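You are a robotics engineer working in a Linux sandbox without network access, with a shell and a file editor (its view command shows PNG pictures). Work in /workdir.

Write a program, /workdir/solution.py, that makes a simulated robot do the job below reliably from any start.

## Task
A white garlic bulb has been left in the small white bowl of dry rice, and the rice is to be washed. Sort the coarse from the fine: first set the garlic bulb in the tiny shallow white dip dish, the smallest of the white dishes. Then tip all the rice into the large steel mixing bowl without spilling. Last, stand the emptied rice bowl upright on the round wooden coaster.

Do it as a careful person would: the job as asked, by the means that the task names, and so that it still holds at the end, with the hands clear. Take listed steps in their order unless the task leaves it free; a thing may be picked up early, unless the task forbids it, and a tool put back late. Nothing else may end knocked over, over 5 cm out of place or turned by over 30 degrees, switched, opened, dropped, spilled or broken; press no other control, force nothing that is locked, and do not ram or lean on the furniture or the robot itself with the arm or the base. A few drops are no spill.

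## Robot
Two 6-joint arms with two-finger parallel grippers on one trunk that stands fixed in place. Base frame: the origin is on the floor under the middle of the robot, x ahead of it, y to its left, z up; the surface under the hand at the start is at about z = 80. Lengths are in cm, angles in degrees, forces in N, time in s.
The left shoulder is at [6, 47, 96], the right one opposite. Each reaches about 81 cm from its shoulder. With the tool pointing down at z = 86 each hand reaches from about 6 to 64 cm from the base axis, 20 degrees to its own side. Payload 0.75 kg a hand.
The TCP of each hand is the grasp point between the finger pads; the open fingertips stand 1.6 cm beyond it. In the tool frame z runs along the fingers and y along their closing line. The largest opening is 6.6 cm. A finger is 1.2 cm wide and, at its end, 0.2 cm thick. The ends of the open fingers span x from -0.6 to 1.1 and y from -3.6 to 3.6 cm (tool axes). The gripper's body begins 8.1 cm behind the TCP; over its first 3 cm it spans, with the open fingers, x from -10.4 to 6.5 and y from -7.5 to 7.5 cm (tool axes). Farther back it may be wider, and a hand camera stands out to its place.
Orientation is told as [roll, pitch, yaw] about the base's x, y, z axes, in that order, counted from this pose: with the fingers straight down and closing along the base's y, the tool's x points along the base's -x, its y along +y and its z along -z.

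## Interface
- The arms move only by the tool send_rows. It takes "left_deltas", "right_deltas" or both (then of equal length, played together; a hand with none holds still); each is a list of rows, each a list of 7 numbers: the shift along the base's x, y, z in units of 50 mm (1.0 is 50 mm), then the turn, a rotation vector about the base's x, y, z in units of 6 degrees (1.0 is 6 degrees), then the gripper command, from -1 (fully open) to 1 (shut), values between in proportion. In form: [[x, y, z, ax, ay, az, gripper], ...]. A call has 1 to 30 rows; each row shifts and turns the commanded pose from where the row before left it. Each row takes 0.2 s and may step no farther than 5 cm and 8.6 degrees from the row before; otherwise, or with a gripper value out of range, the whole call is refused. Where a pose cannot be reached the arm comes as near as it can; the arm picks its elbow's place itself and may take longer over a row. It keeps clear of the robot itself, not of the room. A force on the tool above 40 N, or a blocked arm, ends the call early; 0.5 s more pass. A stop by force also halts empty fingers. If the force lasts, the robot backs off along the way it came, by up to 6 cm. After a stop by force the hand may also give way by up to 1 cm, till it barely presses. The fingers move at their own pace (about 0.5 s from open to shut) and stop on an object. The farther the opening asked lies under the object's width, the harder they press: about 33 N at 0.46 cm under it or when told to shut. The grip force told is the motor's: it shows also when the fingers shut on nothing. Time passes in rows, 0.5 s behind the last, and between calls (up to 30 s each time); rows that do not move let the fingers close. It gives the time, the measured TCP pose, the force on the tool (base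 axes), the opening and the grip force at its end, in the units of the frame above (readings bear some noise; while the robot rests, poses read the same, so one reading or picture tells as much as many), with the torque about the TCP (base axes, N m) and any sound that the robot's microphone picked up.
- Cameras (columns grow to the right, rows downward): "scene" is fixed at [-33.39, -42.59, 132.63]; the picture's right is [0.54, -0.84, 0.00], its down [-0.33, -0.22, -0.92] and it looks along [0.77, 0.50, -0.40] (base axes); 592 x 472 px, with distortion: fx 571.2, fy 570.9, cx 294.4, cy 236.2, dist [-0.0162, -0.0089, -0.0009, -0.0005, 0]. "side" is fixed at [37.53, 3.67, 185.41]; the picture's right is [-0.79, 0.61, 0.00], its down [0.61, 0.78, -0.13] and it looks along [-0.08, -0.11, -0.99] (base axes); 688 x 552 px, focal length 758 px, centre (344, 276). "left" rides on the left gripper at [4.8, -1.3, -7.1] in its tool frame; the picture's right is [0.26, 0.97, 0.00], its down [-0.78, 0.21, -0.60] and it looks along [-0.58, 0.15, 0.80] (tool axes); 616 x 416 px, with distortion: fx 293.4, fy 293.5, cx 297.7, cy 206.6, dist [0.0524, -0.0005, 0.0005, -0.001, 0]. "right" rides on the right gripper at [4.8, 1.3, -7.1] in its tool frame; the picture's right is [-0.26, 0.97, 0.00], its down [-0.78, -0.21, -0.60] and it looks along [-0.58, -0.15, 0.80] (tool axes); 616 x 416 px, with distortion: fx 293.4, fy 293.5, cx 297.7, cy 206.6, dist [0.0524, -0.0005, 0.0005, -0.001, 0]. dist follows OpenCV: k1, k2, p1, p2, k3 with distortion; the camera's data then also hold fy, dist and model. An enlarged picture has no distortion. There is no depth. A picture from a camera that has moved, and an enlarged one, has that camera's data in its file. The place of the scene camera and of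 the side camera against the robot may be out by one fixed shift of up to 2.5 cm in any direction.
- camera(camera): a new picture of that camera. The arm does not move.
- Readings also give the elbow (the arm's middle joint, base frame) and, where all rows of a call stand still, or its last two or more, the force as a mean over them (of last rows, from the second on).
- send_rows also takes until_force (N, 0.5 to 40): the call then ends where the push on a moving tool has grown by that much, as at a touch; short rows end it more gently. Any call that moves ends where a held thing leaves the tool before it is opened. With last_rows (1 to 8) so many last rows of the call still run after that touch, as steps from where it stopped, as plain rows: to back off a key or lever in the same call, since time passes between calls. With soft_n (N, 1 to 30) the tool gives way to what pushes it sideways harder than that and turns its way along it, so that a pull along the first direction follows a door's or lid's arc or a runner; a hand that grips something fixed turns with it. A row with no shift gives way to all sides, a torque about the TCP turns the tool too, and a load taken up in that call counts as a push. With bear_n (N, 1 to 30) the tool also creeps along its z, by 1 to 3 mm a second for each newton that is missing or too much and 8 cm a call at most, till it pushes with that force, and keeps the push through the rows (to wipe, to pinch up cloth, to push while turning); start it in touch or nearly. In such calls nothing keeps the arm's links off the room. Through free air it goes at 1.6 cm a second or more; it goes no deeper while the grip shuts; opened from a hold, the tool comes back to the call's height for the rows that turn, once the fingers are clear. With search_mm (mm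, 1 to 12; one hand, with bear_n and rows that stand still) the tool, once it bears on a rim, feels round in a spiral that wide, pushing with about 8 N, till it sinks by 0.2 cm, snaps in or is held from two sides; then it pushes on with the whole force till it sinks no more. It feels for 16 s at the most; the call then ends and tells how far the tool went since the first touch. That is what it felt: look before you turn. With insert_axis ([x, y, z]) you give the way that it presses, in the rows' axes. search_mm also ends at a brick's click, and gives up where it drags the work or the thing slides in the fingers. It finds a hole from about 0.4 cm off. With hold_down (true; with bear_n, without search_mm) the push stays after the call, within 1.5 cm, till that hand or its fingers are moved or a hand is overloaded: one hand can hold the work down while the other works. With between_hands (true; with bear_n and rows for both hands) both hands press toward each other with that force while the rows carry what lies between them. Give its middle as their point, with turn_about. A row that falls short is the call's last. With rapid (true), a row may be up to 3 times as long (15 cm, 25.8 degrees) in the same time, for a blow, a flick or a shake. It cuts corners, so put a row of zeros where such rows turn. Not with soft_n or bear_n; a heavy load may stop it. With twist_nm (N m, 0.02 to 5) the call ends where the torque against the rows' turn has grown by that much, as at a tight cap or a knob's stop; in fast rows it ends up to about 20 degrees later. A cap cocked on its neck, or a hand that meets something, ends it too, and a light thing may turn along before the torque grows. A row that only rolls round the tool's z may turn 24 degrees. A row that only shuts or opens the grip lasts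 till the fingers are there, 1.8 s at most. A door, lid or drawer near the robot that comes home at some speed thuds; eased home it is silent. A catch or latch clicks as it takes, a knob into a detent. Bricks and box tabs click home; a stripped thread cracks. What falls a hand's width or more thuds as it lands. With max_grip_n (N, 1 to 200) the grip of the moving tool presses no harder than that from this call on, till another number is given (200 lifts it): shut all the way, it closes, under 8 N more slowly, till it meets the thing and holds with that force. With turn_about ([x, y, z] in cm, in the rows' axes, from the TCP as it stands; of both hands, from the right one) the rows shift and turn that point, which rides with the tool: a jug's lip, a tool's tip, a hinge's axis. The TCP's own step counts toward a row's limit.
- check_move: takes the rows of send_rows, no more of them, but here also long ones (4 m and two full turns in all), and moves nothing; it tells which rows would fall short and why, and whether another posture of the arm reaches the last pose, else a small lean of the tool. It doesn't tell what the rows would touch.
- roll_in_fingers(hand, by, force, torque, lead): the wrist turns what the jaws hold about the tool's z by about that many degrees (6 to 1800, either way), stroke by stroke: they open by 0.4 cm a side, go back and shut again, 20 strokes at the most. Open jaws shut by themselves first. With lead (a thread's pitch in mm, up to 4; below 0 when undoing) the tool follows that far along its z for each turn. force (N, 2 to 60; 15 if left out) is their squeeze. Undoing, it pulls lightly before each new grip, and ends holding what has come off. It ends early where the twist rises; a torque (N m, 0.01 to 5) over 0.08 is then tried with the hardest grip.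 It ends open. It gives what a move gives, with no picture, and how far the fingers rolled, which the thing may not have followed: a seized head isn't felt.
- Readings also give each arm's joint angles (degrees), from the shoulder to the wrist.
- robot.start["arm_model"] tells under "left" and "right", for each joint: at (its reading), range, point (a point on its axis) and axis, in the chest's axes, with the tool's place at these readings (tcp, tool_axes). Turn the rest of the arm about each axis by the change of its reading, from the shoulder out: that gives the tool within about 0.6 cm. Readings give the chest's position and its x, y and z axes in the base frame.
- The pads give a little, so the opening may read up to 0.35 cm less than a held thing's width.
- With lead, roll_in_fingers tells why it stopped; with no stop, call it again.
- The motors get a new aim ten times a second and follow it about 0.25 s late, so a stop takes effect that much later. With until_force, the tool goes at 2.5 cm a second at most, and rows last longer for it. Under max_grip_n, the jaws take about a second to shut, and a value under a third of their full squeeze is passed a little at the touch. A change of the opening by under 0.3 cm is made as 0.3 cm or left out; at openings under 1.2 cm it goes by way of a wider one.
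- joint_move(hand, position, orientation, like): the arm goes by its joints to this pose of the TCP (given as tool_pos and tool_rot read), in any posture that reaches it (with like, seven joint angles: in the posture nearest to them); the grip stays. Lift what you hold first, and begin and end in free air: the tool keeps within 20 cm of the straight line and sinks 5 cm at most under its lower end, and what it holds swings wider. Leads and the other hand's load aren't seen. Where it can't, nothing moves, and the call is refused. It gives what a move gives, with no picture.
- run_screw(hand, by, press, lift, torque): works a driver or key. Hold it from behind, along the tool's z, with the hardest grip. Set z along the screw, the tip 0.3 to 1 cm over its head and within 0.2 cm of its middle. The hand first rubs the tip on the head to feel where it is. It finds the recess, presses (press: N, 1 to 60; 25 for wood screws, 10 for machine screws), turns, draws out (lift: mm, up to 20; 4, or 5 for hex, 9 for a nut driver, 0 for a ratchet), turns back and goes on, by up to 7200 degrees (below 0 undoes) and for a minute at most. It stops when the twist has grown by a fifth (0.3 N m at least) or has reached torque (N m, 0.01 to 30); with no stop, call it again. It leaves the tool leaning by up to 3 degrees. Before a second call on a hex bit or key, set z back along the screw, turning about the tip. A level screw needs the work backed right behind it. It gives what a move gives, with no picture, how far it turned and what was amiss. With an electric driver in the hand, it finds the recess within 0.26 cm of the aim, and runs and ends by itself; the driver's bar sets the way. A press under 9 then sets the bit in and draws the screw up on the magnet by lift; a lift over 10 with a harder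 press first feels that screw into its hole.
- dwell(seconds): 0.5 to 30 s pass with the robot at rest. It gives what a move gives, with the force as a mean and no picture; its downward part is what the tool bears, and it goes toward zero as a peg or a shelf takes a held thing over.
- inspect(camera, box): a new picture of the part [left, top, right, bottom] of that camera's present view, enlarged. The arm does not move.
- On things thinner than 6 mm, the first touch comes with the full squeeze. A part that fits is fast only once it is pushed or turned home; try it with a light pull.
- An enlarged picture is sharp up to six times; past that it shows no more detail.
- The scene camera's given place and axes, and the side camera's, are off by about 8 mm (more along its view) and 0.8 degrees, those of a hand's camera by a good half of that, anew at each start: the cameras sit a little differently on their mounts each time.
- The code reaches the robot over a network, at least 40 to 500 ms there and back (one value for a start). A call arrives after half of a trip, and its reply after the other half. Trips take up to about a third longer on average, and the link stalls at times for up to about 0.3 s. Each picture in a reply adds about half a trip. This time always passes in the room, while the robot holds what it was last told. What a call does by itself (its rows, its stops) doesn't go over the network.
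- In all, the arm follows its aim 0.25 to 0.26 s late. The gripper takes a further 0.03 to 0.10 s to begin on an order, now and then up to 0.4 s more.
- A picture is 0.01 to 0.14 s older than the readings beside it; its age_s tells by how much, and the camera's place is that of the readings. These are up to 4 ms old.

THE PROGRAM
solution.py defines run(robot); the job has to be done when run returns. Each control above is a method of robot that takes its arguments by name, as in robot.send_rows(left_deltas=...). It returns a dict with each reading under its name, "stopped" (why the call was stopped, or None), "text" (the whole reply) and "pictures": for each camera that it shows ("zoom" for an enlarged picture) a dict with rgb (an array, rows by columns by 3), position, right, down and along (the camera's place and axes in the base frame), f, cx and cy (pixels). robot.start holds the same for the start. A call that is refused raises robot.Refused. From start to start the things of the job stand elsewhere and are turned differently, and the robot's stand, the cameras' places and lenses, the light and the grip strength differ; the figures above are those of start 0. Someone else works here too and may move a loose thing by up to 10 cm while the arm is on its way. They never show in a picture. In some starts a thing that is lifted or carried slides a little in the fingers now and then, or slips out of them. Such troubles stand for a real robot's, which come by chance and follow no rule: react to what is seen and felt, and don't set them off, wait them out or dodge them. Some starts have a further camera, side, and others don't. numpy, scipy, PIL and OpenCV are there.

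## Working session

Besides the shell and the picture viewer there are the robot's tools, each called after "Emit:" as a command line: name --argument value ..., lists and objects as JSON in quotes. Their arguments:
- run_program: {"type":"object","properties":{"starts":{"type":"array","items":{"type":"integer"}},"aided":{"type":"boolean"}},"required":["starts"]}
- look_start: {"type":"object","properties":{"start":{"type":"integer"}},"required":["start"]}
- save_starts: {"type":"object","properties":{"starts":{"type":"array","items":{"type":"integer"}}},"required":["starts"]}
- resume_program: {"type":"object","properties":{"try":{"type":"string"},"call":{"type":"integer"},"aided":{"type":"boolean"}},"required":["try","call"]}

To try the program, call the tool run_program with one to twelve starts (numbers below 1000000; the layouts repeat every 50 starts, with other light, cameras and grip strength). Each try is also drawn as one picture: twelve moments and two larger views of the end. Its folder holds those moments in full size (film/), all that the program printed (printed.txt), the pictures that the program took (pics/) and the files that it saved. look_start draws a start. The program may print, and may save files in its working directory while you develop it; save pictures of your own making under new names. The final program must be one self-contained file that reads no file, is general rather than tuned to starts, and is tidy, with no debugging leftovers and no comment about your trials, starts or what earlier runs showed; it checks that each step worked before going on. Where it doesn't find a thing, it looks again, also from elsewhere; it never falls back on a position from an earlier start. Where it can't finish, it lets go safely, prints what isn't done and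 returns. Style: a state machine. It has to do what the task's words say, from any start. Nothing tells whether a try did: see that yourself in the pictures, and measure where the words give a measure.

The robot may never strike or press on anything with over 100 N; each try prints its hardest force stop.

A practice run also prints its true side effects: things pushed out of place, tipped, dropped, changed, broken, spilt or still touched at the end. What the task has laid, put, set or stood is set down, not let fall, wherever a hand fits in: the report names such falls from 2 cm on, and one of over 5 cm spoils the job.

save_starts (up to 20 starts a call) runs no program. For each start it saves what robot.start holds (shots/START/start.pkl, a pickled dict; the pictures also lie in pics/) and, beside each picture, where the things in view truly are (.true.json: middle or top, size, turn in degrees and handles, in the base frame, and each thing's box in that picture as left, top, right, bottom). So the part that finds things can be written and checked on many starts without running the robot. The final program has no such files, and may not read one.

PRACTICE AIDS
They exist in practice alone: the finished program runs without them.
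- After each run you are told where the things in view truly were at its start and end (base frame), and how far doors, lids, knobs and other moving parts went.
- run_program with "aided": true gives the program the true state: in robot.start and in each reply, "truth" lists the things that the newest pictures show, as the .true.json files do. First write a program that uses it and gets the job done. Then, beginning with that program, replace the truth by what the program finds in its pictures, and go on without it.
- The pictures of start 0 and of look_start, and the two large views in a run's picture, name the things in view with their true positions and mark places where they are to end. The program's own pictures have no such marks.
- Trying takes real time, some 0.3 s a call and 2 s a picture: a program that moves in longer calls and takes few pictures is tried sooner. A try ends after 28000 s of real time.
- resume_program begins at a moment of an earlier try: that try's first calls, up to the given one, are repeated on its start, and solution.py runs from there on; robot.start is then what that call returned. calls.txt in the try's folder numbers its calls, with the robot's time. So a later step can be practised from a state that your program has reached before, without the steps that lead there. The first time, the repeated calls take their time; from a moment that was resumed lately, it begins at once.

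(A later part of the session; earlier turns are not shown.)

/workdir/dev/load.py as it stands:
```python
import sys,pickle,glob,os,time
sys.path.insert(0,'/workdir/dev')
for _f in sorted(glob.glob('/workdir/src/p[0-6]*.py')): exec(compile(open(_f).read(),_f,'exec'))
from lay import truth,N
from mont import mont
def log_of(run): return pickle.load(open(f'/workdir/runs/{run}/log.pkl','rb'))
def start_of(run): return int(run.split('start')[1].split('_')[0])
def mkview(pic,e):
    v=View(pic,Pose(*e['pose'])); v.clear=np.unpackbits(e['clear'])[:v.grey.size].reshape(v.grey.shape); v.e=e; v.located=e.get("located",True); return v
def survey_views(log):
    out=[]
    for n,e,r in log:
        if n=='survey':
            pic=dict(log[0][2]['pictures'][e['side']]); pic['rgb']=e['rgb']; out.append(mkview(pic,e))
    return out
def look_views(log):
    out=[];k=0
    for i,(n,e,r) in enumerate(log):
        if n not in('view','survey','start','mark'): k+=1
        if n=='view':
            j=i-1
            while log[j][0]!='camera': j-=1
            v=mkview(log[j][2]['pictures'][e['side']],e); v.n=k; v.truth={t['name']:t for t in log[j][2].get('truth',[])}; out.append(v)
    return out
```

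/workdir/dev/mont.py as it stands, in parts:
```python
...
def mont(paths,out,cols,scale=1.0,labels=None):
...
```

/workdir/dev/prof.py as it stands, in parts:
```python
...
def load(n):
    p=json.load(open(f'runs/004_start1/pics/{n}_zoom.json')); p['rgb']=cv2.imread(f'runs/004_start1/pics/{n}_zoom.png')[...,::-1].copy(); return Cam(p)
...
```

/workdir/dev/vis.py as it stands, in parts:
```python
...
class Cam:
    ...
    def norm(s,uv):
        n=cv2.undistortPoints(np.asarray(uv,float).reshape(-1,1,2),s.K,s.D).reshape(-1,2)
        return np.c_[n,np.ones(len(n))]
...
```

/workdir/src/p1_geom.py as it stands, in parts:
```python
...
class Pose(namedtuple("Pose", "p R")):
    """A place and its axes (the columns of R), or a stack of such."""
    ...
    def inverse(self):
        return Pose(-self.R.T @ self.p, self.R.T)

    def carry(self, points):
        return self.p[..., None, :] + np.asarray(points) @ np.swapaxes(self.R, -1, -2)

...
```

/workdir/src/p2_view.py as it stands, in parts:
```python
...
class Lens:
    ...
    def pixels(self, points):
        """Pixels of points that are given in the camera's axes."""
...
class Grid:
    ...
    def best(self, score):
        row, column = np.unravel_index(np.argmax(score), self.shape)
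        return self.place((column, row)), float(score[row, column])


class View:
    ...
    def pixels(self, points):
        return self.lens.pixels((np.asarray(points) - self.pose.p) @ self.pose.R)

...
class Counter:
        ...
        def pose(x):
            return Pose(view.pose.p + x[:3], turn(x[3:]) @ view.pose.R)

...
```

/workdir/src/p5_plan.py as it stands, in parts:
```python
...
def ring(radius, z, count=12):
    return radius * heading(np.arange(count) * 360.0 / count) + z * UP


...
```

Emit:
run_program --starts '[11,12,13,14,15,16,17,18,19,20,21,22]' --aided true

```text
start 11: the program ran to its end; ended at 215 s after 93 calls; force stops 0; side effects: none; picture: runs/016_start11/film.png
truly, at the start (base frame, cm): garlic bulb middle [40.0, -17.0, 83.3], turned -90.0 degrees; dip dish middle [32.3, -1.8, 81.5], turned 164.0 degrees; small rice bowl middle [40.0, -17.0, 82.8], turned -90.0 degrees; steel mixing bowl middle [35.6, 19.0, 86.2], turned -87.0 degrees; round wooden coaster middle [47.0, -5.0, 80.7], turned -90.0 degrees; leek middle [51.1, 63.6, 82.9], turned -90.0 degrees; scrap of leek skin middle [24.0, 67.3, 80.1], turned -85.0 degrees; bamboo chopping board middle [40.4, 69.5, 80.9], turned -90.0 degrees; induction plate heat dial middle [56.4, -31.0, 83.7], turned to 210.0 degrees (shut 210.0, open 0.0)
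truly, at the end (base frame, cm): garlic bulb middle [33.0, -1.8, 83.5], turned -72.0 degrees; dip dish middle [32.3, -1.8, 81.5], turned 164.0 degrees; small rice bowl middle [46.9, -5.4, 84.2], turned -41.0 degrees; steel mixing bowl middle [35.6, 19.0, 86.2], turned -87.0 degrees; round wooden coaster middle [47.0, -5.0, 80.7], turned -90.0 degrees; dial middle [55.0, -56.0, 84.8], turned to 0.0 degrees (shut 0.0, open 355.0); leek middle [51.1, 63.6, 82.9], turned -90.0 degrees; bamboo chopping board middle [40.4, 69.5, 80.9], turned -90.0 degrees; pepper mill's head middle [65.0, -60.0, 94.7], turned to 0.0 degrees (shut 0.0, open 360.0); ginger root middle [53.5, -48.0, 81.1], turned -10.0 degrees; kitchen timer middle [55.0, -56.0, 81.7], turned -100.0 degrees
truly, parts that move: induction plate heat dial turns from 210 (shut) to 0 (open) degrees: 210 at the start, 210 to 210 on the way, 210 at the end; dial turns from 0 (shut) to 355 (open) degrees: 0 at the start, 0 to 0 on the way, 0 at the end; pepper mill's head turns from 0 (shut) to 360 (open) degrees: 0 at the start, 0 to 0 on the way, 0 at the end; kitchen scale tare button slides from 0 (shut) to 2 (open) mm: -0 at the start, -0 to -0 on the way, -0 at the end; top drawer slides from 0 (shut) to 475 (open) mm: 0 at the start, 0 to 0 on the way, 0 at the end; second drawer slides from 0 (shut) to 475 (open) mm: 0 at the start, 0 to 0 on the way, 0 at the end; left pan cupboard door turns from 0 (shut) to 108 (open) degrees: 0 at the start, 0 to 0 on the way, 0 at the end
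Done.

start 12: the program ran to its end; ended at 211 s after 95 calls; force stops 1, the hardest at 40 N; side effects: none; picture: runs/016_start12/film.png
truly, at the start (base frame, cm): garlic bulb middle [40.0, -22.0, 83.3], turned -90.0 degrees; dip dish middle [27.9, -10.3, 81.5], turned 96.0 degrees; small rice bowl middle [40.0, -22.0, 82.8], turned -90.0 degrees; steel mixing bowl middle [36.4, 19.4, 86.2], turned -179.0 degrees; round wooden coaster middle [47.0, -10.0, 80.7], turned -90.0 degrees; leek middle [51.1, 58.6, 82.9], turned -90.0 degrees; bamboo chopping board middle [40.4, 64.5, 80.9], turned -90.0 degrees
truly, at the end (base frame, cm): garlic bulb middle [27.9, -9.7, 83.4], turned -68.0 degrees; dip dish middle [27.7, -10.1, 81.5], turned 95.0 degrees; small rice bowl middle [47.0, -9.6, 84.2], turned -90.0 degrees; steel mixing bowl middle [36.4, 19.4, 86.2], turned -179.0 degrees; round wooden coaster middle [47.0, -10.0, 80.7], turned -90.0 degrees; bamboo chopping board middle [40.4, 64.5, 80.9], turned -90.0 degrees; leek middle [51.1, 58.6, 82.9], turned -90.0 degrees; dial middle [55.0, -61.0, 84.8], turned to 0.0 degrees (shut 0.0, open 355.0); ginger root middle [53.5, -53.0, 81.1], turned -10.0 degrees; pepper mill's head middle [65.0, -65.0, 94.7], turned to 0.0 degrees (shut 0.0, open 360.0); kitchen timer middle [55.0, -61.0, 81.7], turned -100.0 degrees
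truly, parts that move: induction plate heat dial turns from 210 (shut) to 0 (open) degrees: 210 at the start, 210 to 210 on the way, 210 at the end; dial turns from 0 (shut) to 355 (open) degrees: 0 at the start, 0 to 0 on the way, 0 at the end; pepper mill's head turns from 0 (shut) to 360 (open) degrees: 0 at the start, 0 to 0 on the way, 0 at the end; kitchen scale tare button slides from 0 (shut) to 2 (open) mm: -0 at the start, -0 to -0 on the way, -0 at the end; top drawer slides from 0 (shut) to 475 (open) mm: 0 at the start, 0 to 0 on the way, 0 at the end; second drawer slides from 0 (shut) to 475 (open) mm: 0 at the start, 0 to 0 on the way, 0 at the end; left pan cupboard door turns from 0 (shut) to 108 (open) degrees: 0 at the start, 0 to 0 on the way, 0 at the end
stand_bowl: the right arm fell short: stopped in row 3 (right hand): the force on the tool passed its limit at 40 N (the readings are from after the stop); the commanded pose is now the measured one
Done.

start 13: the program ran to its end; ended at 215 s after 92 calls; force stops 0; side effects: none; picture: runs/016_start13/film.png
truly, at the start (base frame, cm): garlic bulb middle [40.0, -22.0, 83.3], turned -90.0 degrees; dip dish middle [32.5, -8.3, 81.5], turned 168.0 degrees; small rice bowl middle [40.0, -22.0, 82.8], turned -90.0 degrees; steel mixing bowl middle [33.6, 17.1, 86.2], turned -95.0 degrees; round wooden coaster middle [47.0, -10.0, 80.7], turned -90.0 degrees; scrap of leek skin middle [24.0, 62.3, 80.1], turned -85.0 degrees; leek middle [51.1, 58.6, 82.9], turned -90.0 degrees; bamboo chopping board middle [40.4, 64.5, 80.9], turned -90.0 degrees
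truly, at the end (base frame, cm): garlic bulb middle [32.8, -8.3, 83.4], turned -84.0 degrees; dip dish middle [32.5, -8.3, 81.5], turned 168.0 degrees; small rice bowl middle [46.9, -9.8, 84.2], turned -91.0 degrees; steel mixing bowl middle [33.6, 17.1, 86.2], turned -95.0 degrees; round wooden coaster middle [47.0, -10.0, 80.7], turned -90.0 degrees; bamboo chopping board middle [40.4, 64.5, 80.9], turned -90.0 degrees; leek middle [51.1, 58.6, 82.9], turned -90.0 degrees; dial middle [55.0, -61.0, 84.8], turned to 0.0 degrees (shut 0.0, open 355.0); ginger root middle [53.5, -53.0, 81.1], turned -10.0 degrees; pepper mill's head middle [65.0, -65.0, 94.7], turned to 0.0 degrees (shut 0.0, open 360.0); kitchen timer middle [55.0, -61.0, 81.7], turned -100.0 degrees; induction plate heat dial middle [56.4, -36.0, 83.7], turned to 210.0 degrees (shut 210.0, open 0.0)
truly, parts that move: induction plate heat dial turns from 210 (shut) to 0 (open) degrees: 210 at the start, 210 to 210 on the way, 210 at the end; pepper mill's head turns from 0 (shut) to 360 (open) degrees: 0 at the start, 0 to 0 on the way, 0 at the end; kitchen scale tare button slides from 0 (shut) to 2 (open) mm: -0 at the start, -0 to -0 on the way, -0 at the end; left pan cupboard door turns from 0 (shut) to 108 (open) degrees: 0 at the start, 0 to 0 on the way, 0 at the end; top drawer slides from 0 (shut) to 475 (open) mm: 0 at the start, 0 to 0 on the way, 0 at the end; dial turns from 0 (shut) to 355 (open) degrees: 0 at the start, 0 to 0 on the way, 0 at the end
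Done.

start 14: the program ran to its end; ended at 197 s after 91 calls; force stops 1, the hardest at 40 N; side effects: none; picture: runs/016_start14/film.png
truly, at the start (base frame, cm): garlic bulb middle [40.0, -22.0, 83.3], turned -90.0 degrees; dip dish middle [33.5, -5.8, 81.5], turned 42.0 degrees; small rice bowl middle [40.0, -22.0, 82.8], turned -90.0 degrees; steel mixing bowl middle [36.4, 21.0, 86.2], turned -89.0 degrees; round wooden coaster middle [47.0, -10.0, 80.7], turned -90.0 degrees; scrap of leek skin middle [24.0, 62.3, 80.1], turned -85.0 degrees; leek middle [51.1, 58.6, 82.9], turned -90.0 degrees; bamboo chopping board middle [40.4, 64.5, 80.9], turned -90.0 degrees
truly, at the end (base frame, cm): garlic bulb middle [33.9, -5.6, 83.4], turned -75.0 degrees; dip dish middle [33.5, -5.8, 81.5], turned 42.0 degrees; small rice bowl middle [46.9, -9.1, 84.2], turned -85.0 degrees; steel mixing bowl middle [36.4, 21.0, 86.2], turned -89.0 degrees; round wooden coaster middle [47.0, -10.0, 80.7], turned -90.0 degrees; bamboo chopping board middle [40.4, 64.5, 80.9], turned -90.0 degrees; leek middle [51.1, 58.6, 82.9], turned -90.0 degrees; dial middle [55.0, -61.0, 84.8], turned to 0.0 degrees (shut 0.0, open 355.0); ginger root middle [53.5, -53.0, 81.1], turned -10.0 degrees; pepper mill's head middle [65.0, -65.0, 94.7], turned to 0.0 degrees (shut 0.0, open 360.0); kitchen timer middle [55.0, -61.0, 81.7], turned -100.0 degrees; induction plate heat dial middle [56.4, -36.0, 83.7], turned to 210.0 degrees (shut 210.0, open 0.0)
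truly, parts that move: induction plate heat dial turns from 210 (shut) to 0 (open) degrees: 210 at the start, 210 to 210 on the way, 210 at the end; pepper mill's head turns from 0 (shut) to 360 (open) degrees: 0 at the start, 0 to 0 on the way, 0 at the end; kitchen scale tare button slides from 0 (shut) to 2 (open) mm: -0 at the start, -0 to -0 on the way, -0 at the end; top drawer slides from 0 (shut) to 475 (open) mm: 0 at the start, 0 to 0 on the way, 0 at the end; second drawer slides from 0 (shut) to 475 (open) mm: 0 at the start, 0 to 0 on the way, 0 at the end; dial turns from 0 (shut) to 355 (open) degrees: 0 at the start, 0 to 0 on the way, 0 at the end
stand_bowl: the right arm fell short: stopped in row 3 (right hand): the force on the tool passed its limit at 40 N (the readings are from after the stop); the commanded pose is now the measured one
Done.

start 15: the program ran to its end; ended at 185 s after 90 calls; force stops 0; side effects: none; picture: runs/016_start15/film.png
truly, at the start (base frame, cm): garlic bulb middle [40.0, -22.0, 83.3], turned -90.0 degrees; dip dish middle [28.6, -6.6, 81.5], turned -180.0 degrees; small rice bowl middle [40.0, -22.0, 82.8], turned -90.0 degrees; steel mixing bowl middle [34.4, 14.1, 86.2], turned 87.0 degrees; round wooden coaster middle [42.7, -7.7, 80.7], turned -94.0 degrees; scrap of leek skin middle [24.0, 62.3, 80.1], turned -85.0 degrees; leek middle [51.1, 58.6, 82.9], turned -90.0 degrees; bamboo chopping board middle [40.4, 64.5, 80.9], turned -90.0 degrees
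truly, at the end (base frame, cm): garlic bulb middle [29.0, -6.2, 83.5], turned -70.0 degrees; dip dish middle [28.5, -6.6, 81.5], turned 180.0 degrees; small rice bowl middle [42.5, -7.4, 84.2], turned -75.0 degrees; steel mixing bowl middle [34.4, 14.1, 86.2], turned 87.0 degrees; round wooden coaster middle [42.7, -7.7, 80.7], turned -94.0 degrees; bamboo chopping board middle [40.4, 64.5, 80.9], turned -90.0 degrees; leek middle [51.1, 58.6, 82.9], turned -90.0 degrees; dial middle [55.0, -61.0, 84.8], turned to 0.0 degrees (shut 0.0, open 355.0); ginger root middle [53.5, -53.0, 81.1], turned -10.0 degrees; pepper mill's head middle [65.0, -65.0, 94.7], turned to 0.0 degrees (shut 0.0, open 360.0); kitchen timer middle [55.0, -61.0, 81.7], turned -100.0 degrees
truly, parts that move: induction plate heat dial turns from 210 (shut) to 0 (open) degrees: 210 at the start, 210 to 210 on the way, 210 at the end; dial turns from 0 (shut) to 355 (open) degrees: 0 at the start, 0 to 0 on the way, 0 at the end; pepper mill's head turns from 0 (shut) to 360 (open) degrees: 0 at the start, 0 to 0 on the way, 0 at the end; kitchen scale tare button slides from 0 (shut) to 2 (open) mm: -0 at the start, -0 to -0 on the way, -0 at the end; top drawer slides from 0 (shut) to 475 (open) mm: 0 at the start, 0 to 0 on the way, 0 at the end; second drawer slides from 0 (shut) to 475 (open) mm: 0 at the start, 0 to 0 on the way, 0 at the end
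Done.

start 16: the program ran to its end; ended at 214 s after 96 calls; force stops 0; side effects: none; picture: runs/016_start16/film.png
truly, at the start (base frame, cm): garlic bulb middle [40.0, -27.0, 83.3], turned -90.0 degrees; dip dish middle [27.1, -10.3, 81.5], turned -101.0 degrees; small rice bowl middle [40.0, -27.0, 82.8], turned -90.0 degrees; steel mixing bowl middle [33.8, 10.9, 86.2], turned -85.0 degrees; round wooden coaster middle [47.0, -15.0, 80.7], turned -90.0 degrees; bamboo chopping board middle [40.4, 59.5, 80.9], turned -90.0 degrees; leek middle [51.1, 53.6, 82.9], turned -90.0 degrees; induction plate heat dial middle [56.3, -41.0, 83.7], turned to 210.0 degrees (shut 210.0, open 0.0)
truly, at the end (base frame, cm): garlic bulb middle [27.5, -10.6, 83.4], turned -139.0 degrees; dip dish middle [27.1, -10.3, 81.5], turned -101.0 degrees; small rice bowl middle [47.8, -15.8, 84.2], turned -46.0 degrees; steel mixing bowl middle [33.8, 10.9, 86.2], turned -85.0 degrees; round wooden coaster middle [47.1, -15.0, 80.7], turned -90.0 degrees; bamboo chopping board middle [40.4, 59.5, 80.9], turned -90.0 degrees; leek middle [51.1, 53.6, 82.9], turned -90.0 degrees; induction plate heat dial middle [56.3, -41.0, 83.7], turned to 210.0 degrees (shut 210.0, open 0.0); glass wok lid middle [34.8, 78.0, 83.9], turned -90.0 degrees; ginger root middle [53.5, -58.0, 81.1], turned -10.0 degrees; dial middle [55.0, -66.0, 84.8], turned to 0.0 degrees (shut 0.0, open 355.0)
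truly, parts that move: induction plate heat dial turns from 210 (shut) to 0 (open) degrees: 210 at the start, 210 to 210 on the way, 210 at the end; kitchen scale tare button slides from 0 (shut) to 2 (open) mm: -0 at the start, -0 to -0 on the way, -0 at the end; top drawer slides from 0 (shut) to 475 (open) mm: 0 at the start, 0 to 0 on the way, 0 at the end; second drawer slides from 0 (shut) to 475 (open) mm: 0 at the start, 0 to 0 on the way, 0 at the end; dial turns from 0 (shut) to 355 (open) degrees: 0 at the start, 0 to 0 on the way, 0 at the end
stand_bowl: the right arm fell short: stopped in row 3 (right hand): the held thing left the tool; the commanded pose is now the measured one
Done.

start 17: the program ran to its end; ended at 232 s after 94 calls; force stops 0; side effects: none; picture: runs/016_start17/film.png
truly, at the start (base frame, cm): garlic bulb middle [40.0, -17.0, 83.3], turned -90.0 degrees; dip dish middle [33.3, 0.7, 81.5], turned 3.0 degrees; small rice bowl middle [40.0, -17.0, 82.8], turned -90.0 degrees; steel mixing bowl middle [33.8, 21.3, 86.2], turned 176.0 degrees; round wooden coaster middle [47.0, -5.0, 80.7], turned -90.0 degrees; scrap of leek skin middle [24.0, 67.3, 80.1], turned -85.0 degrees; leek middle [51.1, 63.6, 82.9], turned -90.0 degrees; bamboo chopping board middle [40.4, 69.5, 80.9], turned -90.0 degrees
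truly, at the end (base frame, cm): garlic bulb middle [33.7, 1.1, 83.4], turned -56.0 degrees; dip dish middle [33.3, 0.7, 81.5], turned 3.0 degrees; small rice bowl middle [46.8, -5.3, 84.2], turned -61.0 degrees; steel mixing bowl middle [33.8, 21.3, 86.2], turned 176.0 degrees; round wooden coaster middle [47.0, -5.0, 80.7], turned -90.0 degrees; dial middle [55.0, -56.0, 84.8], turned to 0.0 degrees (shut 0.0, open 355.0); leek middle [51.1, 63.6, 82.9], turned -90.0 degrees; bamboo chopping board middle [40.4, 69.5, 80.9], turned -90.0 degrees; pepper mill's head middle [65.0, -60.0, 94.7], turned to 0.0 degrees (shut 0.0, open 360.0); ginger root middle [53.5, -48.0, 81.1], turned -10.0 degrees; kitchen timer middle [55.0, -56.0, 81.7], turned -100.0 degrees
truly, parts that move: induction plate heat dial turns from 210 (shut) to 0 (open) degrees: 210 at the start, 210 to 210 on the way, 210 at the end; dial turns from 0 (shut) to 355 (open) degrees: 0 at the start, 0 to 0 on the way, 0 at the end; pepper mill's head turns from 0 (shut) to 360 (open) degrees: 0 at the start, 0 to 0 on the way, 0 at the end; kitchen scale tare button slides from 0 (shut) to 2 (open) mm: -0 at the start, -0 to -0 on the way, -0 at the end; top drawer slides from 0 (shut) to 475 (open) mm: 0 at the start, 0 to 0 on the way, 0 at the end
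Done.

start 18: the program ran to its end; ended at 196 s after 91 calls; force stops 0; side effects: none; picture: runs/016_start18/film.png
truly, at the start (base frame, cm): garlic bulb middle [40.0, -22.0, 83.3], turned -90.0 degrees; dip dish middle [31.6, -5.8, 81.5], turned -67.0 degrees; small rice bowl middle [40.0, -22.0, 82.8], turned -90.0 degrees; steel mixing bowl middle [38.0, 16.0, 86.2], turned -90.0 degrees; round wooden coaster middle [47.0, -10.0, 80.7], turned -90.0 degrees; scrap of leek skin middle [24.0, 62.3, 80.1], turned -85.0 degrees; leek middle [51.1, 58.6, 82.9], turned -90.0 degrees; bamboo chopping board middle [40.4, 64.5, 80.9], turned -90.0 degrees
truly, at the end (base frame, cm): garlic bulb middle [31.8, -6.1, 83.4], turned -156.0 degrees; dip dish middle [31.6, -5.8, 81.5], turned -67.0 degrees; small rice bowl middle [47.7, -9.9, 84.2], turned -126.0 degrees; steel mixing bowl middle [38.0, 16.0, 86.2], turned -90.0 degrees; round wooden coaster middle [47.0, -10.0, 80.7], turned -90.0 degrees; bamboo chopping board middle [40.4, 64.5, 80.9], turned -90.0 degrees; leek middle [51.1, 58.6, 82.9], turned -90.0 degrees; dial middle [55.0, -61.0, 84.8], turned to 0.0 degrees (shut 0.0, open 355.0); ginger root middle [53.5, -53.0, 81.1], turned -10.0 degrees; pepper mill's head middle [65.0, -65.0, 94.7], turned to 0.0 degrees (shut 0.0, open 360.0); kitchen timer middle [55.0, -61.0, 81.7], turned -100.0 degrees; induction plate heat dial middle [56.4, -36.0, 83.7], turned to 210.0 degrees (shut 210.0, open 0.0)
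truly, parts that move: induction plate heat dial turns from 210 (shut) to 0 (open) degrees: 210 at the start, 210 to 210 on the way, 210 at the end; dial turns from 0 (shut) to 355 (open) degrees: 0 at the start, 0 to 0 on the way, 0 at the end; kitchen scale tare button slides from 0 (shut) to 2 (open) mm: -0 at the start, -0 to -0 on the way, -0 at the end; top drawer slides from 0 (shut) to 475 (open) mm: 0 at the start, 0 to 0 on the way, 0 at the end; left pan cupboard door turns from 0 (shut) to 108 (open) degrees: 0 at the start, 0 to 0 on the way, 0 at the end; second drawer slides from 0 (shut) to 475 (open) mm: 0 at the start, 0 to 0 on the way, 0 at the end; pepper mill's head turns from 0 (shut) to 360 (open) degrees: 0 at the start, 0 to 0 on the way, 0 at the end
Done.

start 19: the program ran to its end; ended at 232 s after 95 calls; force stops 0; side effects: none; picture: runs/016_start19/film.png
truly, at the start (base frame, cm): garlic bulb middle [40.0, -17.0, 83.3], turned -90.0 degrees; dip dish middle [31.8, -1.0, 81.5], turned 47.0 degrees; small rice bowl middle [40.0, -17.0, 82.8], turned -90.0 degrees; steel mixing bowl middle [38.0, 21.0, 86.2], turned -90.0 degrees; round wooden coaster middle [47.0, -5.0, 80.7], turned -90.0 degrees
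truly, at the end (base frame, cm): garlic bulb middle [32.4, -1.0, 83.4], turned -145.0 degrees; dip dish middle [31.8, -1.0, 81.5], turned 47.0 degrees; small rice bowl middle [47.1, -5.4, 84.2], turned -64.0 degrees; steel mixing bowl middle [38.0, 21.0, 86.2], turned -90.0 degrees; round wooden coaster middle [47.0, -5.0, 80.7], turned -90.0 degrees; dial middle [55.0, -56.0, 84.8], turned to 0.0 degrees (shut 0.0, open 355.0); leek middle [51.1, 63.6, 82.9], turned -90.0 degrees; bamboo chopping board middle [40.4, 69.5, 80.9], turned -90.0 degrees; pepper mill's head middle [65.0, -60.0, 94.7], turned to 0.0 degrees (shut 0.0, open 360.0); ginger root middle [53.5, -48.0, 81.1], turned -10.0 degrees; kitchen timer middle [55.0, -56.0, 81.7], turned -100.0 degrees
truly, parts that move: induction plate heat dial turns from 210 (shut) to 0 (open) degrees: 210 at the start, 210 to 210 on the way, 210 at the end; dial turns from 0 (shut) to 355 (open) degrees: 0 at the start, 0 to 0 on the way, 0 at the end; pepper mill's head turns from 0 (shut) to 360 (open) degrees: 0 at the start, 0 to 0 on the way, 0 at the end; kitchen scale tare button slides from 0 (shut) to 2 (open) mm: -0 at the start, -0 to -0 on the way, -0 at the end; top drawer slides from 0 (shut) to 475 (open) mm: 0 at the start, 0 to 0 on the way, 0 at the end; second drawer slides from 0 (shut) to 475 (open) mm: 0 at the start, 0 to 0 on the way, 0 at the end
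Done.

start 20: the program ran to its end; ended at 240 s after 95 calls; force stops 0; side effects: none; picture: runs/016_start20/film.png
truly, at the start (base frame, cm): garlic bulb middle [45.0, -22.0, 83.3], turned -90.0 degrees; dip dish middle [40.8, -7.4, 81.5], turned 179.0 degrees; small rice bowl middle [45.0, -22.0, 82.8], turned -90.0 degrees; steel mixing bowl middle [39.1, 12.2, 86.2], turned 174.0 degrees; round wooden coaster middle [52.0, -10.0, 80.7], turned -90.0 degrees; scrap of leek skin middle [29.0, 62.3, 80.1], turned -85.0 degrees; bamboo chopping board middle [45.4, 64.5, 80.9], turned -90.0 degrees; leek middle [56.1, 58.6, 82.9], turned -90.0 degrees
truly, at the end (base frame, cm): garlic bulb middle [41.7, -7.3, 83.8], turned -63.0 degrees; dip dish middle [40.8, -7.4, 81.5], turned 179.0 degrees; small rice bowl middle [51.9, -10.0, 84.2], turned -50.0 degrees; steel mixing bowl middle [39.1, 12.2, 86.2], turned 174.0 degrees; round wooden coaster middle [52.0, -10.0, 80.7], turned -90.0 degrees; bamboo chopping board middle [45.4, 64.5, 80.9], turned -90.0 degrees; leek middle [56.1, 58.6, 82.9], turned -90.0 degrees
truly, parts that move: induction plate heat dial turns from 210 (shut) to 0 (open) degrees: 210 at the start, 210 to 210 on the way, 210 at the end; kitchen scale tare button slides from 0 (shut) to 2 (open) mm: -0 at the start, -0 to -0 on the way, -0 at the end; top drawer slides from 0 (shut) to 475 (open) mm: 0 at the start, 0 to 0 on the way, 0 at the end; dial turns from 0 (shut) to 355 (open) degrees: 0 at the start, 0 to 0 on the way, 0 at the end; left pan cupboard door turns from 0 (shut) to 108 (open) degrees: 0 at the start, 0 to 0 on the way, 0 at the end; second drawer slides from 0 (shut) to 475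 (open) mm: 0 at the start, 0 to 0 on the way, 0 at the end
Done.

start 21: the program ran to its end; ended at 194 s after 92 calls; force stops 0; side effects: none; picture: runs/016_start21/film.png
truly, at the start (base frame, cm): garlic bulb middle [45.0, -27.0, 83.3], turned -90.0 degrees; dip dish middle [37.8, -11.4, 81.5], turned -24.0 degrees; small rice bowl middle [45.0, -27.0, 82.8], turned -90.0 degrees; steel mixing bowl middle [40.0, 17.4, 86.2], turned 2.0 degrees; round wooden coaster middle [52.0, -15.0, 80.7], turned -90.0 degrees; scrap of leek skin middle [29.0, 57.3, 80.1], turned -85.0 degrees; bamboo chopping board middle [45.4, 59.5, 80.9], turned -90.0 degrees; leek middle [56.1, 53.6, 82.9], turned -90.0 degrees
truly, at the end (base frame, cm): garlic bulb middle [37.9, -11.4, 83.4], turned -72.0 degrees; dip dish middle [37.8, -11.4, 81.5], turned -24.0 degrees; small rice bowl middle [51.9, -14.8, 84.2], turned -88.0 degrees; steel mixing bowl middle [40.0, 17.4, 86.2], turned 2.0 degrees; round wooden coaster middle [52.0, -15.0, 80.7], turned -90.0 degrees; bamboo chopping board middle [45.4, 59.5, 80.9], turned -90.0 degrees; leek middle [56.1, 53.6, 82.9], turned -90.0 degrees; glass wok lid middle [39.8, 78.0, 83.9], turned -90.0 degrees
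truly, parts that move: induction plate heat dial turns from 210 (shut) to 0 (open) degrees: 210 at the start, 210 to 210 on the way, 210 at the end; kitchen scale tare button slides from 0 (shut) to 2 (open) mm: -0 at the start, -0 to -0 on the way, -0 at the end; top drawer slides from 0 (shut) to 475 (open) mm: 0 at the start, 0 to 0 on the way, 0 at the end; second drawer slides from 0 (shut) to 475 (open) mm: 0 at the start, 0 to 0 on the way, 0 at the end
Done.

start 22: the program ran to its end; ended at 190 s after 90 calls; force stops 0; side effects: none; picture: runs/016_start22/film.png
truly, at the start (base frame, cm): garlic bulb middle [40.0, -22.0, 83.3], turned -90.0 degrees; dip dish middle [29.0, -4.9, 81.5], turned 12.0 degrees; small rice bowl middle [40.0, -22.0, 82.8], turned -90.0 degrees; steel mixing bowl middle [38.0, 16.0, 86.2], turned -90.0 degrees; round wooden coaster middle [47.0, -10.0, 80.7], turned -90.0 degrees; scrap of leek skin middle [24.0, 62.3, 80.1], turned -85.0 degrees; leek middle [51.1, 58.6, 82.9], turned -90.0 degrees; bamboo chopping board middle [40.4, 64.5, 80.9], turned -90.0 degrees
truly, at the end (base frame, cm): garlic bulb middle [29.2, -5.3, 83.4], turned -155.0 degrees; dip dish middle [29.0, -4.9, 81.5], turned 12.0 degrees; small rice bowl middle [47.2, -10.0, 84.2], turned -89.0 degrees; steel mixing bowl middle [38.0, 16.0, 86.2], turned -90.0 degrees; round wooden coaster middle [47.0, -10.0, 80.7], turned -90.0 degrees; bamboo chopping board middle [40.4, 64.5, 80.9], turned -90.0 degrees; leek middle [51.1, 58.6, 82.9], turned -90.0 degrees; dial middle [55.0, -61.0, 84.8], turned to 0.0 degrees (shut 0.0, open 355.0); ginger root middle [53.5, -53.0, 81.1], turned -10.0 degrees; pepper mill's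 head middle [65.0, -65.0, 94.7], turned to 0.0 degrees (shut 0.0, open 360.0); kitchen timer middle [55.0, -61.0, 81.7], turned -100.0 degrees
truly, parts that move: induction plate heat dial turns from 210 (shut) to 0 (open) degrees: 210 at the start, 210 to 210 on the way, 210 at the end; dial turns from 0 (shut) to 355 (open) degrees: 0 at the start, 0 to 0 on the way, 0 at the end; pepper mill's head turns from 0 (shut) to 360 (open) degrees: 0 at the start, 0 to 0 on the way, 0 at the end; kitchen scale tare button slides from 0 (shut) to 2 (open) mm: -0 at the start, -0 to -0 on the way, -0 at the end; top drawer slides from 0 (shut) to 475 (open) mm: 0 at the start, 0 to 0 on the way, 0 at the end
Done.
```

```bash
cd /workdir; for s in 12 14; do grep -B7 -A6 "limit at 40" runs/016_start$s/notes.txt | head -16 | cut -c1-170; echo; done; grep -B12 -A22 "left the tool" runs/016_start16/notes.txt | head -44 | cut -c1-170
```

```text
       truth b[30.7, 20.4, 101.3] t94 f93.2
  #66 143.90 r 21 [37.44, 12.62, 109.44] [120.7, 3.1, 6.0] F [-8.5, -10.8, 2.9] w 0.24 33.10 
       truth b[33.2, 18.2, 106.2] t125 f98.2
  #68 150.80 r 20 [28.16, 21.0, 106.25] [59.5, -39.0, 28.6] F [-9.1, -18.1, -5.1] w 0.26 32.80 
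       truth b[29.5, 22.5, 100.7] t56 f92.5
  #69 155.10 l 18 [30.02, 50.54, 116.14] [-1.0, 3.8, -0.2] F [-9.7, -2.3, -10.9] w 6.60 0.10 
STATE stand_bowl
  #70 156.30 r 22 [28.77, 18.68, 103.77] [53.4, -38.6, 33.1] F [-11.9, -21.4, -4.8] w 0.26 33.20 stopped in row 3 (right hand): the force on the tool passed its limit at 
       truth b[30.3, 19.8, 98.2] t51 f90.3
EXC Trouble('the right arm fell short: stopped in row 3 (right hand): the force on the tool passed its limit at 40 N (the readings are from after the stop); the commanded
STATE recover
STATE stand_bowl
  #71 161.20 r 21 [38.4, -11.82, 100.96] [-9.0, -35.0, 84.8] F [13.1, 11.9, -0.8] w 0.26 33.20  stops so far=1, the hardest at 40 N
       truth b[43.5, -12.2, 98.3] t2 f95.2
  #72 look r True tool [ 38.37 -11.29 100.79] shift [-0.03  0.53 -0.17] tilt [-0.65 -2.79  1.08]
  #73 164.90 r 12 [42.97, -19.89, 93.61] [-9.9, -34.0, 85.2] F [0.6, 0.4, 4.6] w 0.26 33.00  stops so far=1, the hardest at 40 N

       truth b[32.4, 21.5, 102.2] t94 f94.2
  #66 139.70 r 21 [37.61, 15.08, 108.91] [118.8, 7.3, -1.5] F [10.0, 16.5, -5.8] w 0.34 33.60 
       truth b[35.0, 19.5, 105.6] t123 f97.6
  #68 146.10 r 19 [27.94, 23.1, 105.44] [65.7, -42.9, 19.7] F [-12.0, -24.8, -2.9] w 0.31 32.80 
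       truth b[30.0, 24.1, 100.6] t56 f92.3
  #69 150.30 l 18 [30.18, 49.9, 115.41] [0.3, 0.6, -0.1] F [-1.0, -1.2, 6.3] w 6.60 0.00 
STATE stand_bowl
  #70 151.50 r 23 [28.74, 20.83, 102.72] [59.2, -43.4, 25.2] F [-10.9, -22.2, -1.8] w 0.31 33.20 stopped in row 3 (right hand): the force on the tool passed its limit at 
       truth b[31.0, 21.5, 97.8] t52 f89.8
EXC Trouble('the right arm fell short: stopped in row 3 (right hand): the force on the tool passed its limit at 40 N (the readings are from after the stop); the commanded
STATE recover
STATE stand_bowl
  #71 156.30 r 21 [38.35, -11.49, 100.56] [-11.3, -44.0, 89.4] F [13.1, 11.2, -3.2] w 0.27 33.40  stops so far=1, the hardest at 40 N
       truth b[43.7, -11.9, 98.4] t8 f94.8
  #72 look r True tool [ 38.35 -11.65 100.81] shift [-0.   -0.16  0.25] tilt [ 0.32 -2.39 -0.15]
  #73 159.70 r 12 [42.81, -18.99, 93.93] [-7.5, -28.2, 58.1] F [-11.9, -8.1, -3.1] w 0.27 32.90  stops so far=1, the hardest at 40 N

  #77 look r True tool [ 41.71 -12.86  91.39] shift [ 0.1  -0.4  -0.06] tilt [ 0.35  1.56 -0.43]
  #78 178.60 r 7 [41.59, -12.46, 89.07] [-14.9, -24.5, 77.0] F [1.3, 1.1, 6.8] w 0.24 26.50 
       truth b[47.1, -15.5, 84.6] t8 f80.7
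  #79 180.70 r 7 [41.4, -12.42, 88.39] [-15.3, -25.1, 77.4] F [-1.3, 0.7, 10.2] w 0.24 27.00 
  #80 182.80 r 7 [41.42, -12.36, 87.94] [-15.3, -25.0, 76.9] F [-7.1, -4.4, 9.3] w 0.26 26.50 
       truth b[47.4, -15.5, 84.7] t12 f80.5
  #81 184.80 r 7 [41.5, -12.44, 87.23] [-15.2, -25.0, 77.0] F [-0.9, 3.8, 11.1] w 0.34 27.20 
       truth b[47.7, -15.6, 85.0] t21 f79.6
  #82 186.70 r 6 [41.54, -12.63, 86.59] [-15.1, -24.7, 76.8] F [0.2, 4.9, 9.2] w 0.36 27.20 
  #83 188.40 r 5 [41.6, -12.64, 86.23] [-15.1, -24.6, 76.8] F [-9.1, -5.6, 6.3] w 0.38 27.10 
  #84 190.10 r 5 [41.59, -12.48, 85.8] [-15.1, -24.6, 76.6] F [-2.3, -2.0, 6.5] w 0.38 27.20 
       truth b[47.7, -15.7, 85.3] t38 f78.1
  #85 191.50 r 5 [41.59, -12.82, 85.06] [-14.9, -24.4, 76.4] F [4.0, 3.0, 1.3] w 0.00 20.70 stopped in row 3 (right hand): the held thing left the tool; the commanded pos
       truth b[47.2, -15.4, 85.6] t51 f77.6
EXC Trouble('the right arm fell short: stopped in row 3 (right hand): the held thing left the tool; the commanded pose is now the measured one')
STATE recover
  #86 193.40 r 3 [41.65, -12.85, 85.08] [-15.0, -24.3, 76.4] F [-1.0, -2.1, -0.8] w 3.19 0.10 
       truth b[48.3, -16.0, 85.2] t33 f78.5
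  #87 195.90 r 9 [40.59, -14.0, 88.01] [-15.0, -23.7, 76.4] F [10.5, 9.3, -5.3] w 3.22 0.10 
       truth b[47.9, -15.8, 84.2] t0 f81.4
  #88 198.60 r 10 [37.41, -17.34, 97.14] [-14.9, -24.5, 76.4] F [8.5, 7.8, -2.7] w 3.19 0.00 
  #89 200.10 r 3 [37.4, -17.35, 97.2] [-14.9, -24.7, 76.4] F [7.2, 8.7, -1.2] w 6.60 0.00 
STATE review
  #90 203.40 r 13 [25.77, -11.83, 100.89] [-2.1, -0.3, 61.0] F [-5.3, -12.3, -6.1] w 6.60 0.10 
  #91 look r True tool [ 25.53 -12.04 100.97] shift [-0.24 -0.21  0.08] tilt [0.06 2.26 0.34]
     sight dip dish [ 27.01 -10.25  80.  ]
     garlic_in dip dish [ 27.5 -10.6  80. ]
  #92 206.20 r 8 [40.06, -14.46, 100.65] [-1.7, -1.9, 43.2] F [-13.7, -12.8, -7.0] w 6.60 0.10 
  #93 look r True tool [ 39.93 -14.58 100.77] shift [-0.13 -0.12  0.12] tilt [0.82 2.14 0.56]
     sight rice bowl [ 47.75 -15.76  81.4 ]
  #94 208.70 r 6 [46.02, -17.32, 100.88] [-1.7, -2.6, 36.2] F [-16.4, -13.1, -8.0] w 6.60 0.00 
  #95 look r True tool [ 45.92 -17.42 100.97] shift [-0.1  -0.1   0.09] tilt [1.09 2.   0.69]
     sight rice bowl [ 47.76 -15.76  81.4 ]
     rice_area rice bowl 0.32
STATE finish
  #96 213.90 r 20 [30.04, -49.3, 116.61] [-1.5, -3.8, -0.5] F [9.6, 0.5, 8.3] w 6.60 0.00 
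cpu 13.75
```

```bash
cd /workdir && cat dev/t_fric.py | head -30; python3 - <<'EOF'
import pickle,numpy as np,glob
for r in sorted(glob.glob('runs/016_*')):
    log=pickle.load(open(r+'/log.pkl','rb')); st=None; best={}
    for n,e,rep in log:
        if n=='mark': st=e['state']
        if n=='send_rows':
            s='left' if 'left_deltas' in e else 'right'; f=np.linalg.norm(rep[s+'_ft_force'])
            if f>best.get(st,(0,))[0]: best[st]=(f,rep[s+'_joint angles'][3])
    print(r[9:],' '.join(f"{k[:9]}:{v[0]:.0f}(e{v[1]:.0f})" for k,v in best.items() if v[0]>12))
EOF
```

```text
from load import *
class Rb: pass
def data(run,side):
    log=log_of(run); r=Rb(); r.start=log[0][2]; h=Hand(r,side,None); cmd=h.reading; out=[]; q0=h.arm.angles(cmd)
    for n,e,rep in log:
        if n=='send_rows':
            h.reply=rep
            if side+'_deltas' in e:
                qs=[h.arm.angles(cmd)]
                for row in e[side+'_deltas']:
                    cmd=Pose(cmd.p+5*np.array(row[:3]),turn(6*np.array(row[3:6]))@cmd.R); qs.append(h.arm.angles(cmd))
                q=h.arm.angles(h.reading)
                if rep['stopped'] or 'out of reach' in rep['text']: cmd=h.reading
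                else: out.append(dict(qs=np.array(qs),q=q,q0=q0,ja=np.array(rep[side+'_joint angles'])[[0,1,3,4,5,6]],w=rep[side+'_width'],f=rep[side+'_finger_force'],p=h.reading.p,t=rep['time_s']))
                q0=q
    return out
if __name__=='__main__':
  np.set_printoptions(precision=2,suppress=True,linewidth=160)
  for run in sys.argv[1:]:
    for side in ('right','left'):
        D=data(run,side)
        if len(D)<25: continue
        res=[]
        for j in range(6):
            A=[];b=[]
            for d in D:
                dq=d['q'][j]-d['q0'][j]; dc=np.diff(d['qs'][:,j])
                if abs(dq)>0.15 and (dc*np.sign(dq)>-0.02).all():
                    q=np.radians(d['q']); e=wrap(d['qs'][-1,j]-d['q'][j])
                    A.append([np.sign(dq),1,np.sin(q[1]),np.sin(q[1]+q[2])]); b.append(e)
start11 survey:24(e60) search:16(e90) review:30(e38) seek_garl:21(e83) take_garl:18(e80) put_garli:20(e87) take_bowl:29(e50) pour:22(e60) stand_bow:33(e41) finish:13(e89)
start12 survey:25(e59) search:16(e88) review:27(e44) take_garl:15(e87) put_garli:14(e98) take_bowl:14(e90) pour:30(e45) stand_bow:25(e51)
start13 survey:24(e59) review:30(e45) seek_garl:19(e89) take_garl:14(e88) put_garli:18(e85) take_bowl:14(e128) pour:33(e46) stand_bow:19(e100) finish:15(e88)
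start14 survey:23(e60) search:13(e91) review:31(e44) seek_garl:18(e89) take_garl:17(e87) put_garli:19(e76) take_bowl:18(e90) pour:29(e44) stand_bow:25(e53) finish:15(e89)
start15 survey:22(e59) search:13(e91) review:24(e55) seek_garl:17(e91) take_garl:15(e88) put_garli:15(e105) take_bowl:17(e91) pour:34(e46) stand_bow:18(e96) finish:13(e88)
start16 survey:21(e59) search:13(e90) review:22(e61) seek_garl:16(e98) take_garl:13(e96) put_garli:19(e75) take_bowl:14(e98) pour:33(e44) stand_bow:17(e101) recover:15(e109) finish:13(e91)
start17 survey:24(e60) search:13(e90) review:30(e45) seek_garl:20(e83) take_garl:16(e80) put_garli:21(e78) take_bowl:28(e44) pour:21(e62) stand_bow:22(e68)
start18 survey:24(e58) search:14(e90) review:28(e46) seek_garl:17(e91) take_garl:14(e89) put_garli:21(e80) take_bowl:15(e90) pour:30(e46) stand_bow:16(e104) finish:13(e89)
start19 survey:19(e60) search:12(e86) review:23(e48) seek_garl:21(e82) take_garl:17(e81) put_garli:26(e52) take_bowl:27(e43) pour:16(e73) stand_bow:24(e61) finish:15(e86)
start20 survey:19(e59) search:24(e67) review:27(e56) seek_garl:23(e77) take_garl:21(e76) put_garli:18(e99) take_bowl:21(e77) pour:32(e51) stand_bow:19(e87) finish:16(e86)
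start21 survey:22(e60) search:13(e91) review:29(e42) seek_garl:18(e86) take_garl:16(e84) put_garli:17(e84) take_bowl:13(e132) pour:30(e41) stand_bow:16(e107) finish:14(e87)
start22 survey:25(e59) search:16(e88) review:22(e48) take_garl:15(e89) put_garli:21(e82) take_bowl:12(e130) pour:29(e48) stand_bow:16(e94) finish:13(e87)
```

```bash
cd /workdir && cat dev/t_inhand.py; sed -n '/STATE take_bowl/,/#79/p' runs/016_start16/notes.txt | cut -c1-120; cd dev; python3 t_inhand.py 016_start16
```

```text
from load import *
for run in sys.argv[1:]:
    log=log_of(run); grip=None; state=None; k=0
    marks=[(i,e) for i,(n,e,r) in enumerate(log) if n=='mark']
    for i,(n,e,r) in enumerate(log):
        if n=='mark': state=e['state']
        if n=='view' and e['located']:
            j=i-1
            while log[j][0]!='camera': j-=1
            rep=log[j][2]; w=[x[2] for x in log[:j] if x[0] in ('send_rows','start')][-1][e['side']+'_width']
            if not 0.05<w<1.2: continue
            nxt=[m for ii,m in marks if ii>i][0]; grip=Pose(*nxt['grip'])
            T=[t for t in rep.get('truth',[]) if t['name']=='small rice bowl' and t['centre'][1]<50]
            if not T: continue
            t=T[0]; tool=Pose(*e['tool']); model=tool@grip.inverse()
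            d=model.inverse().carry([t['centre']])[0]-[0,0,2.85]
            print(run,state,e['side'][0],'w',w,'lean',round(np.degrees(np.arcsin(grip.R[1,2]))),'centre-model',d.round(2),'tilt',t.get('tilt'),'model tilt',(model.R.T@UP)[:2].__mul__(57.3).round(1),'tool err',rotvec_of(tool.R@np.eye(3)@tool.R.T).round(0)[0])
print(t)
STATE take_bowl
     plan_grip 1.34 right lean -25.00 [ 36.38 -22.61  85.22]
  #50 103.20 r 3 [38.32, -28.31, 101.32] [-1.2, -3.0, 30.2] F [11.1, 8.5, 3.8] w 3.17 0.20 
  #51 106.10 r 11 [30.37, -24.19, 97.12] [-15.3, -25.3, 46.7] F [7.2, 10.7, 1.3] w 3.17 0.00 
  #52 look r True tool [ 30.28 -24.6   96.96] shift [-0.09 -0.41 -0.16] tilt [-0.25  1.76 -0.66]
  #53 109.00 r 9 [33.33, -23.13, 90.89] [-14.7, -25.0, 47.1] F [-0.4, 1.6, 6.9] w 3.17 0.20 
  #54 look r True tool [ 33.38 -23.69  90.75] shift [ 0.05 -0.56 -0.14] tilt [-0.28  1.42 -1.09]
     check_place rice bowl [ 39.95 -26.97  80.  ]
  #55 112.00 r 9 [35.2, -22.47, 87.36] [-13.8, -25.7, 46.7] F [-8.7, -6.9, 1.9] w 3.17 0.10 
  #56 114.30 r 8 [36.43, -22.08, 85.42] [-14.4, -25.5, 47.5] F [-7.9, -6.4, 3.6] w 3.17 0.10 
  #57 116.00 r 3 [36.47, -22.04, 85.43] [-14.2, -25.6, 47.3] F [-7.9, -5.6, 2.6] w 1.27 0.10 
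  #58 117.50 r 3 [36.54, -22.05, 85.36] [-14.2, -25.7, 46.9] F [-4.2, -6.3, 1.5] w 0.29 26.90 
       truth b[40.4, -27.0, 82.9] t1 f79.9
  #59 119.90 r 9 [36.26, -21.81, 87.5] [-13.6, -25.7, 46.5] F [-0.2, 1.4, -10.0] w 0.24 27.10 
       truth b[40.2, -26.7, 83.9] t2 f80.9
  #60 123.80 r 16 [32.94, -24.48, 100.91] [-14.0, -25.7, 46.3] F [1.7, 0.9, -10.7] w 0.26 27.10 
       truth b[36.6, -29.0, 97.2] t3 f94.1
  #61 look r True tool [ 32.8  -24.81 100.7 ] shift [-0.14 -0.33 -0.21] tilt [ 0.14  1.83 -0.28]
STATE pour
  #62 131.00 r 30 [27.4, 17.53, 104.51] [44.6, -26.2, 28.7] F [-14.3, -28.1, -11.2] w 0.24 26.90 
       truth b[28.9, 17.4, 97.9] t53 f90.0
  #63 132.30 r 3 [27.41, 17.58, 104.51] [44.6, -26.2, 28.7] F [-12.5, -26.8, -9.7] w 0.24 27.20 
  #64 134.10 r 5 [27.84, 17.59, 105.18] [46.5, -26.4, 28.2] F [-1.5, -0.8, -9.0] w 0.24 26.80 
       truth b[29.3, 17.7, 98.6] t55 f90.7
  #65 139.70 l 24 [23.89, 35.79, 123.72] [-0.4, -15.8, -81.5] F [2.3, -0.3, -7.8] w 6.60 0.10 
       truth b[29.3, 17.7, 99.1] t55 f91.1
  #66 look l True tool [ 23.96  36.04 123.58] shift [ 0.07  0.25 -0.14] tilt [ 0.11 -0.73 -0.55]
     sight steel bowl [33.4 11.2 80. ]
  #67 146.10 r 26 [32.22, 11.66, 108.07] [88.1, -15.0, 13.5] F [1.6, 2.6, 3.5] w 0.24 27.70 
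       truth b[31.8, 15.2, 103.5] t95 f95.8
  #68 151.00 r 21 [35.73, 7.51, 108.2] [114.0, 0.2, 12.4] F [-1.0, 2.4, 3.1] w 0.24 26.50 
       truth b[34.2, 12.2, 106.3] t124 f98.5
  #70 157.90 r 20 [27.92, 17.28, 105.88] [47.4, -27.1, 27.1] F [-13.6, -26.9, -8.8] w 0.24 27.20 
       truth b[28.6, 17.3, 98.7] t54 f90.6
  #71 163.30 l 24 [30.3, 49.89, 115.79] [0.2, 1.9, 0.2] F [-3.7, 0.1, -0.3] w 6.60 0.10 
STATE stand_bowl
  #72 168.40 r 22 [38.95, -15.16, 102.01] [-14.7, -25.3, 76.4] F [11.7, 12.4, 2.5] w 0.24 26.40 
       truth b[44.1, -17.9, 97.1] t9 f93.3
  #73 look r True tool [ 38.93 -15.43 101.9 ] shift [-0.02 -0.27 -0.11] tilt [0.58 1.71 0.13]
  #74 172.00 r 12 [41.5, -22.51, 93.78] [-15.1, -25.5, 46.6] F [0.2, 1.1, 5.0] w 0.24 27.00 
       truth b[44.7, -27.8, 88.8] t10 f85.0
  #75 look r True tool [ 41.51 -22.98  93.63] shift [ 0.01 -0.47 -0.15] tilt [ 0.23  1.53 -0.75]
     sight coaster [ 46.91 -14.98  80.  ]
  #76 176.10 r 15 [41.61, -12.46, 91.45] [-14.7, -24.3, 76.9] F [-11.1, -10.4, -3.4] w 0.24 26.70 
       truth b[46.9, -15.4, 86.6] t10 f82.7
  #77 look r True tool [ 41.71 -12.86  91.39] shift [ 0.1  -0.4  -0.06] tilt [ 0.35  1.56 -0.43]
  #78 178.60 r 7 [41.59, -12.46, 89.07] [-14.9, -24.5, 77.0] F [1.3, 1.1, 6.8] w 0.24 26.50 
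       truth b[47.1, -15.5, 84.6] t8 f80.7
  #79 180.70 r 7 [41.4, -12.42, 88.39] [-15.3, -25.1, 77.4] F [-1.3, 0.7, 10.2] w 0.24 27.00 
016_start16 take_bowl r w 0.26 lean -25 centre-model [-0.08 -0.28 -1.07] tilt 3 model tilt [ 0.7 -0. ] tool err 0.0
016_start16 stand_bowl r w 0.24 lean -25 centre-model [-0.13  0.59 -2.37] tilt 9 model tilt [ 0.5 -1. ] tool err 0.0
016_start16 stand_bowl r w 0.24 lean -25 centre-model [-0.09  0.55 -2.5 ] tilt 10 model tilt [-0.4 -0.2] tool err 0.0
016_start16 stand_bowl r w 0.24 lean -25 centre-model [-0.14  0.56 -2.4 ] tilt 10 model tilt [0.2 0.2] tool err 0.0
{'name': 'small rice bowl', 'centre': [46.9, -15.4, 86.6], 'size': [11.6, 11.6, 5.7], 'yaw': -55.0, 'tilt': 10, 'foot_top_z': [82.7, 90.4]}
```

```bash
cd /workdir/dev && cat > t_held.py <<'EOF'
from ds import *
def held(run):
    log=log_of(run); marks=[(i,e) for i,(n,e,r) in enumerate(log) if n=='mark']; out=[]; V=iter(look_views(log))
    for i,(n,e,r) in enumerate(log):
        if n=='view':
            v=next(V); w=[x[2] for x in log[:i] if x[0] in ('send_rows','start')][-1][e['side']+'_width']
            if 0.05<w<1.2:
                v.grip=Pose(*[m for ii,m in marks if ii>i][0]['grip']); v.tool=Pose(*e['tool']); v.w=w; v.run=run; out.append(v)
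    return out
if __name__=='__main__':
    ims=[];lab=[]
    for a in sys.argv[1:]:
        run,ks=a.split(':'); H=held(run)
        for k in ks.split(','):
            v=H[int(k)]; im=v.rgb[...,::-1].astype(np.uint8).copy(); b=v.tool@v.grip.inverse()
            for P,c in ((ring(5.8,5.7,120),(0,0,255)),(ring(5.3,3.3,60),(255,0,0))):
                P=b.carry(P); P=P[(P-v.pose.p)@v.pose.R[:,2]>1]
                for q in v.pixels(P): cv2.circle(im,tuple(int(x) for x in q),1,c,-1)
            ims.append(im); lab.append(f"{run[:3]}_{run[9:]} {v.n} lean {np.degrees(np.arcsin(v.grip.R[1,2])):.0f}")
    mont(ims,'/tmp/m.png',3,0.8,lab)
EOF
python3 t_held.py 016_start16:0,1,2 016_start13:0,2 016_start17:0,2 015_start6:0 016_start20:2
```

```text
(no output)
```

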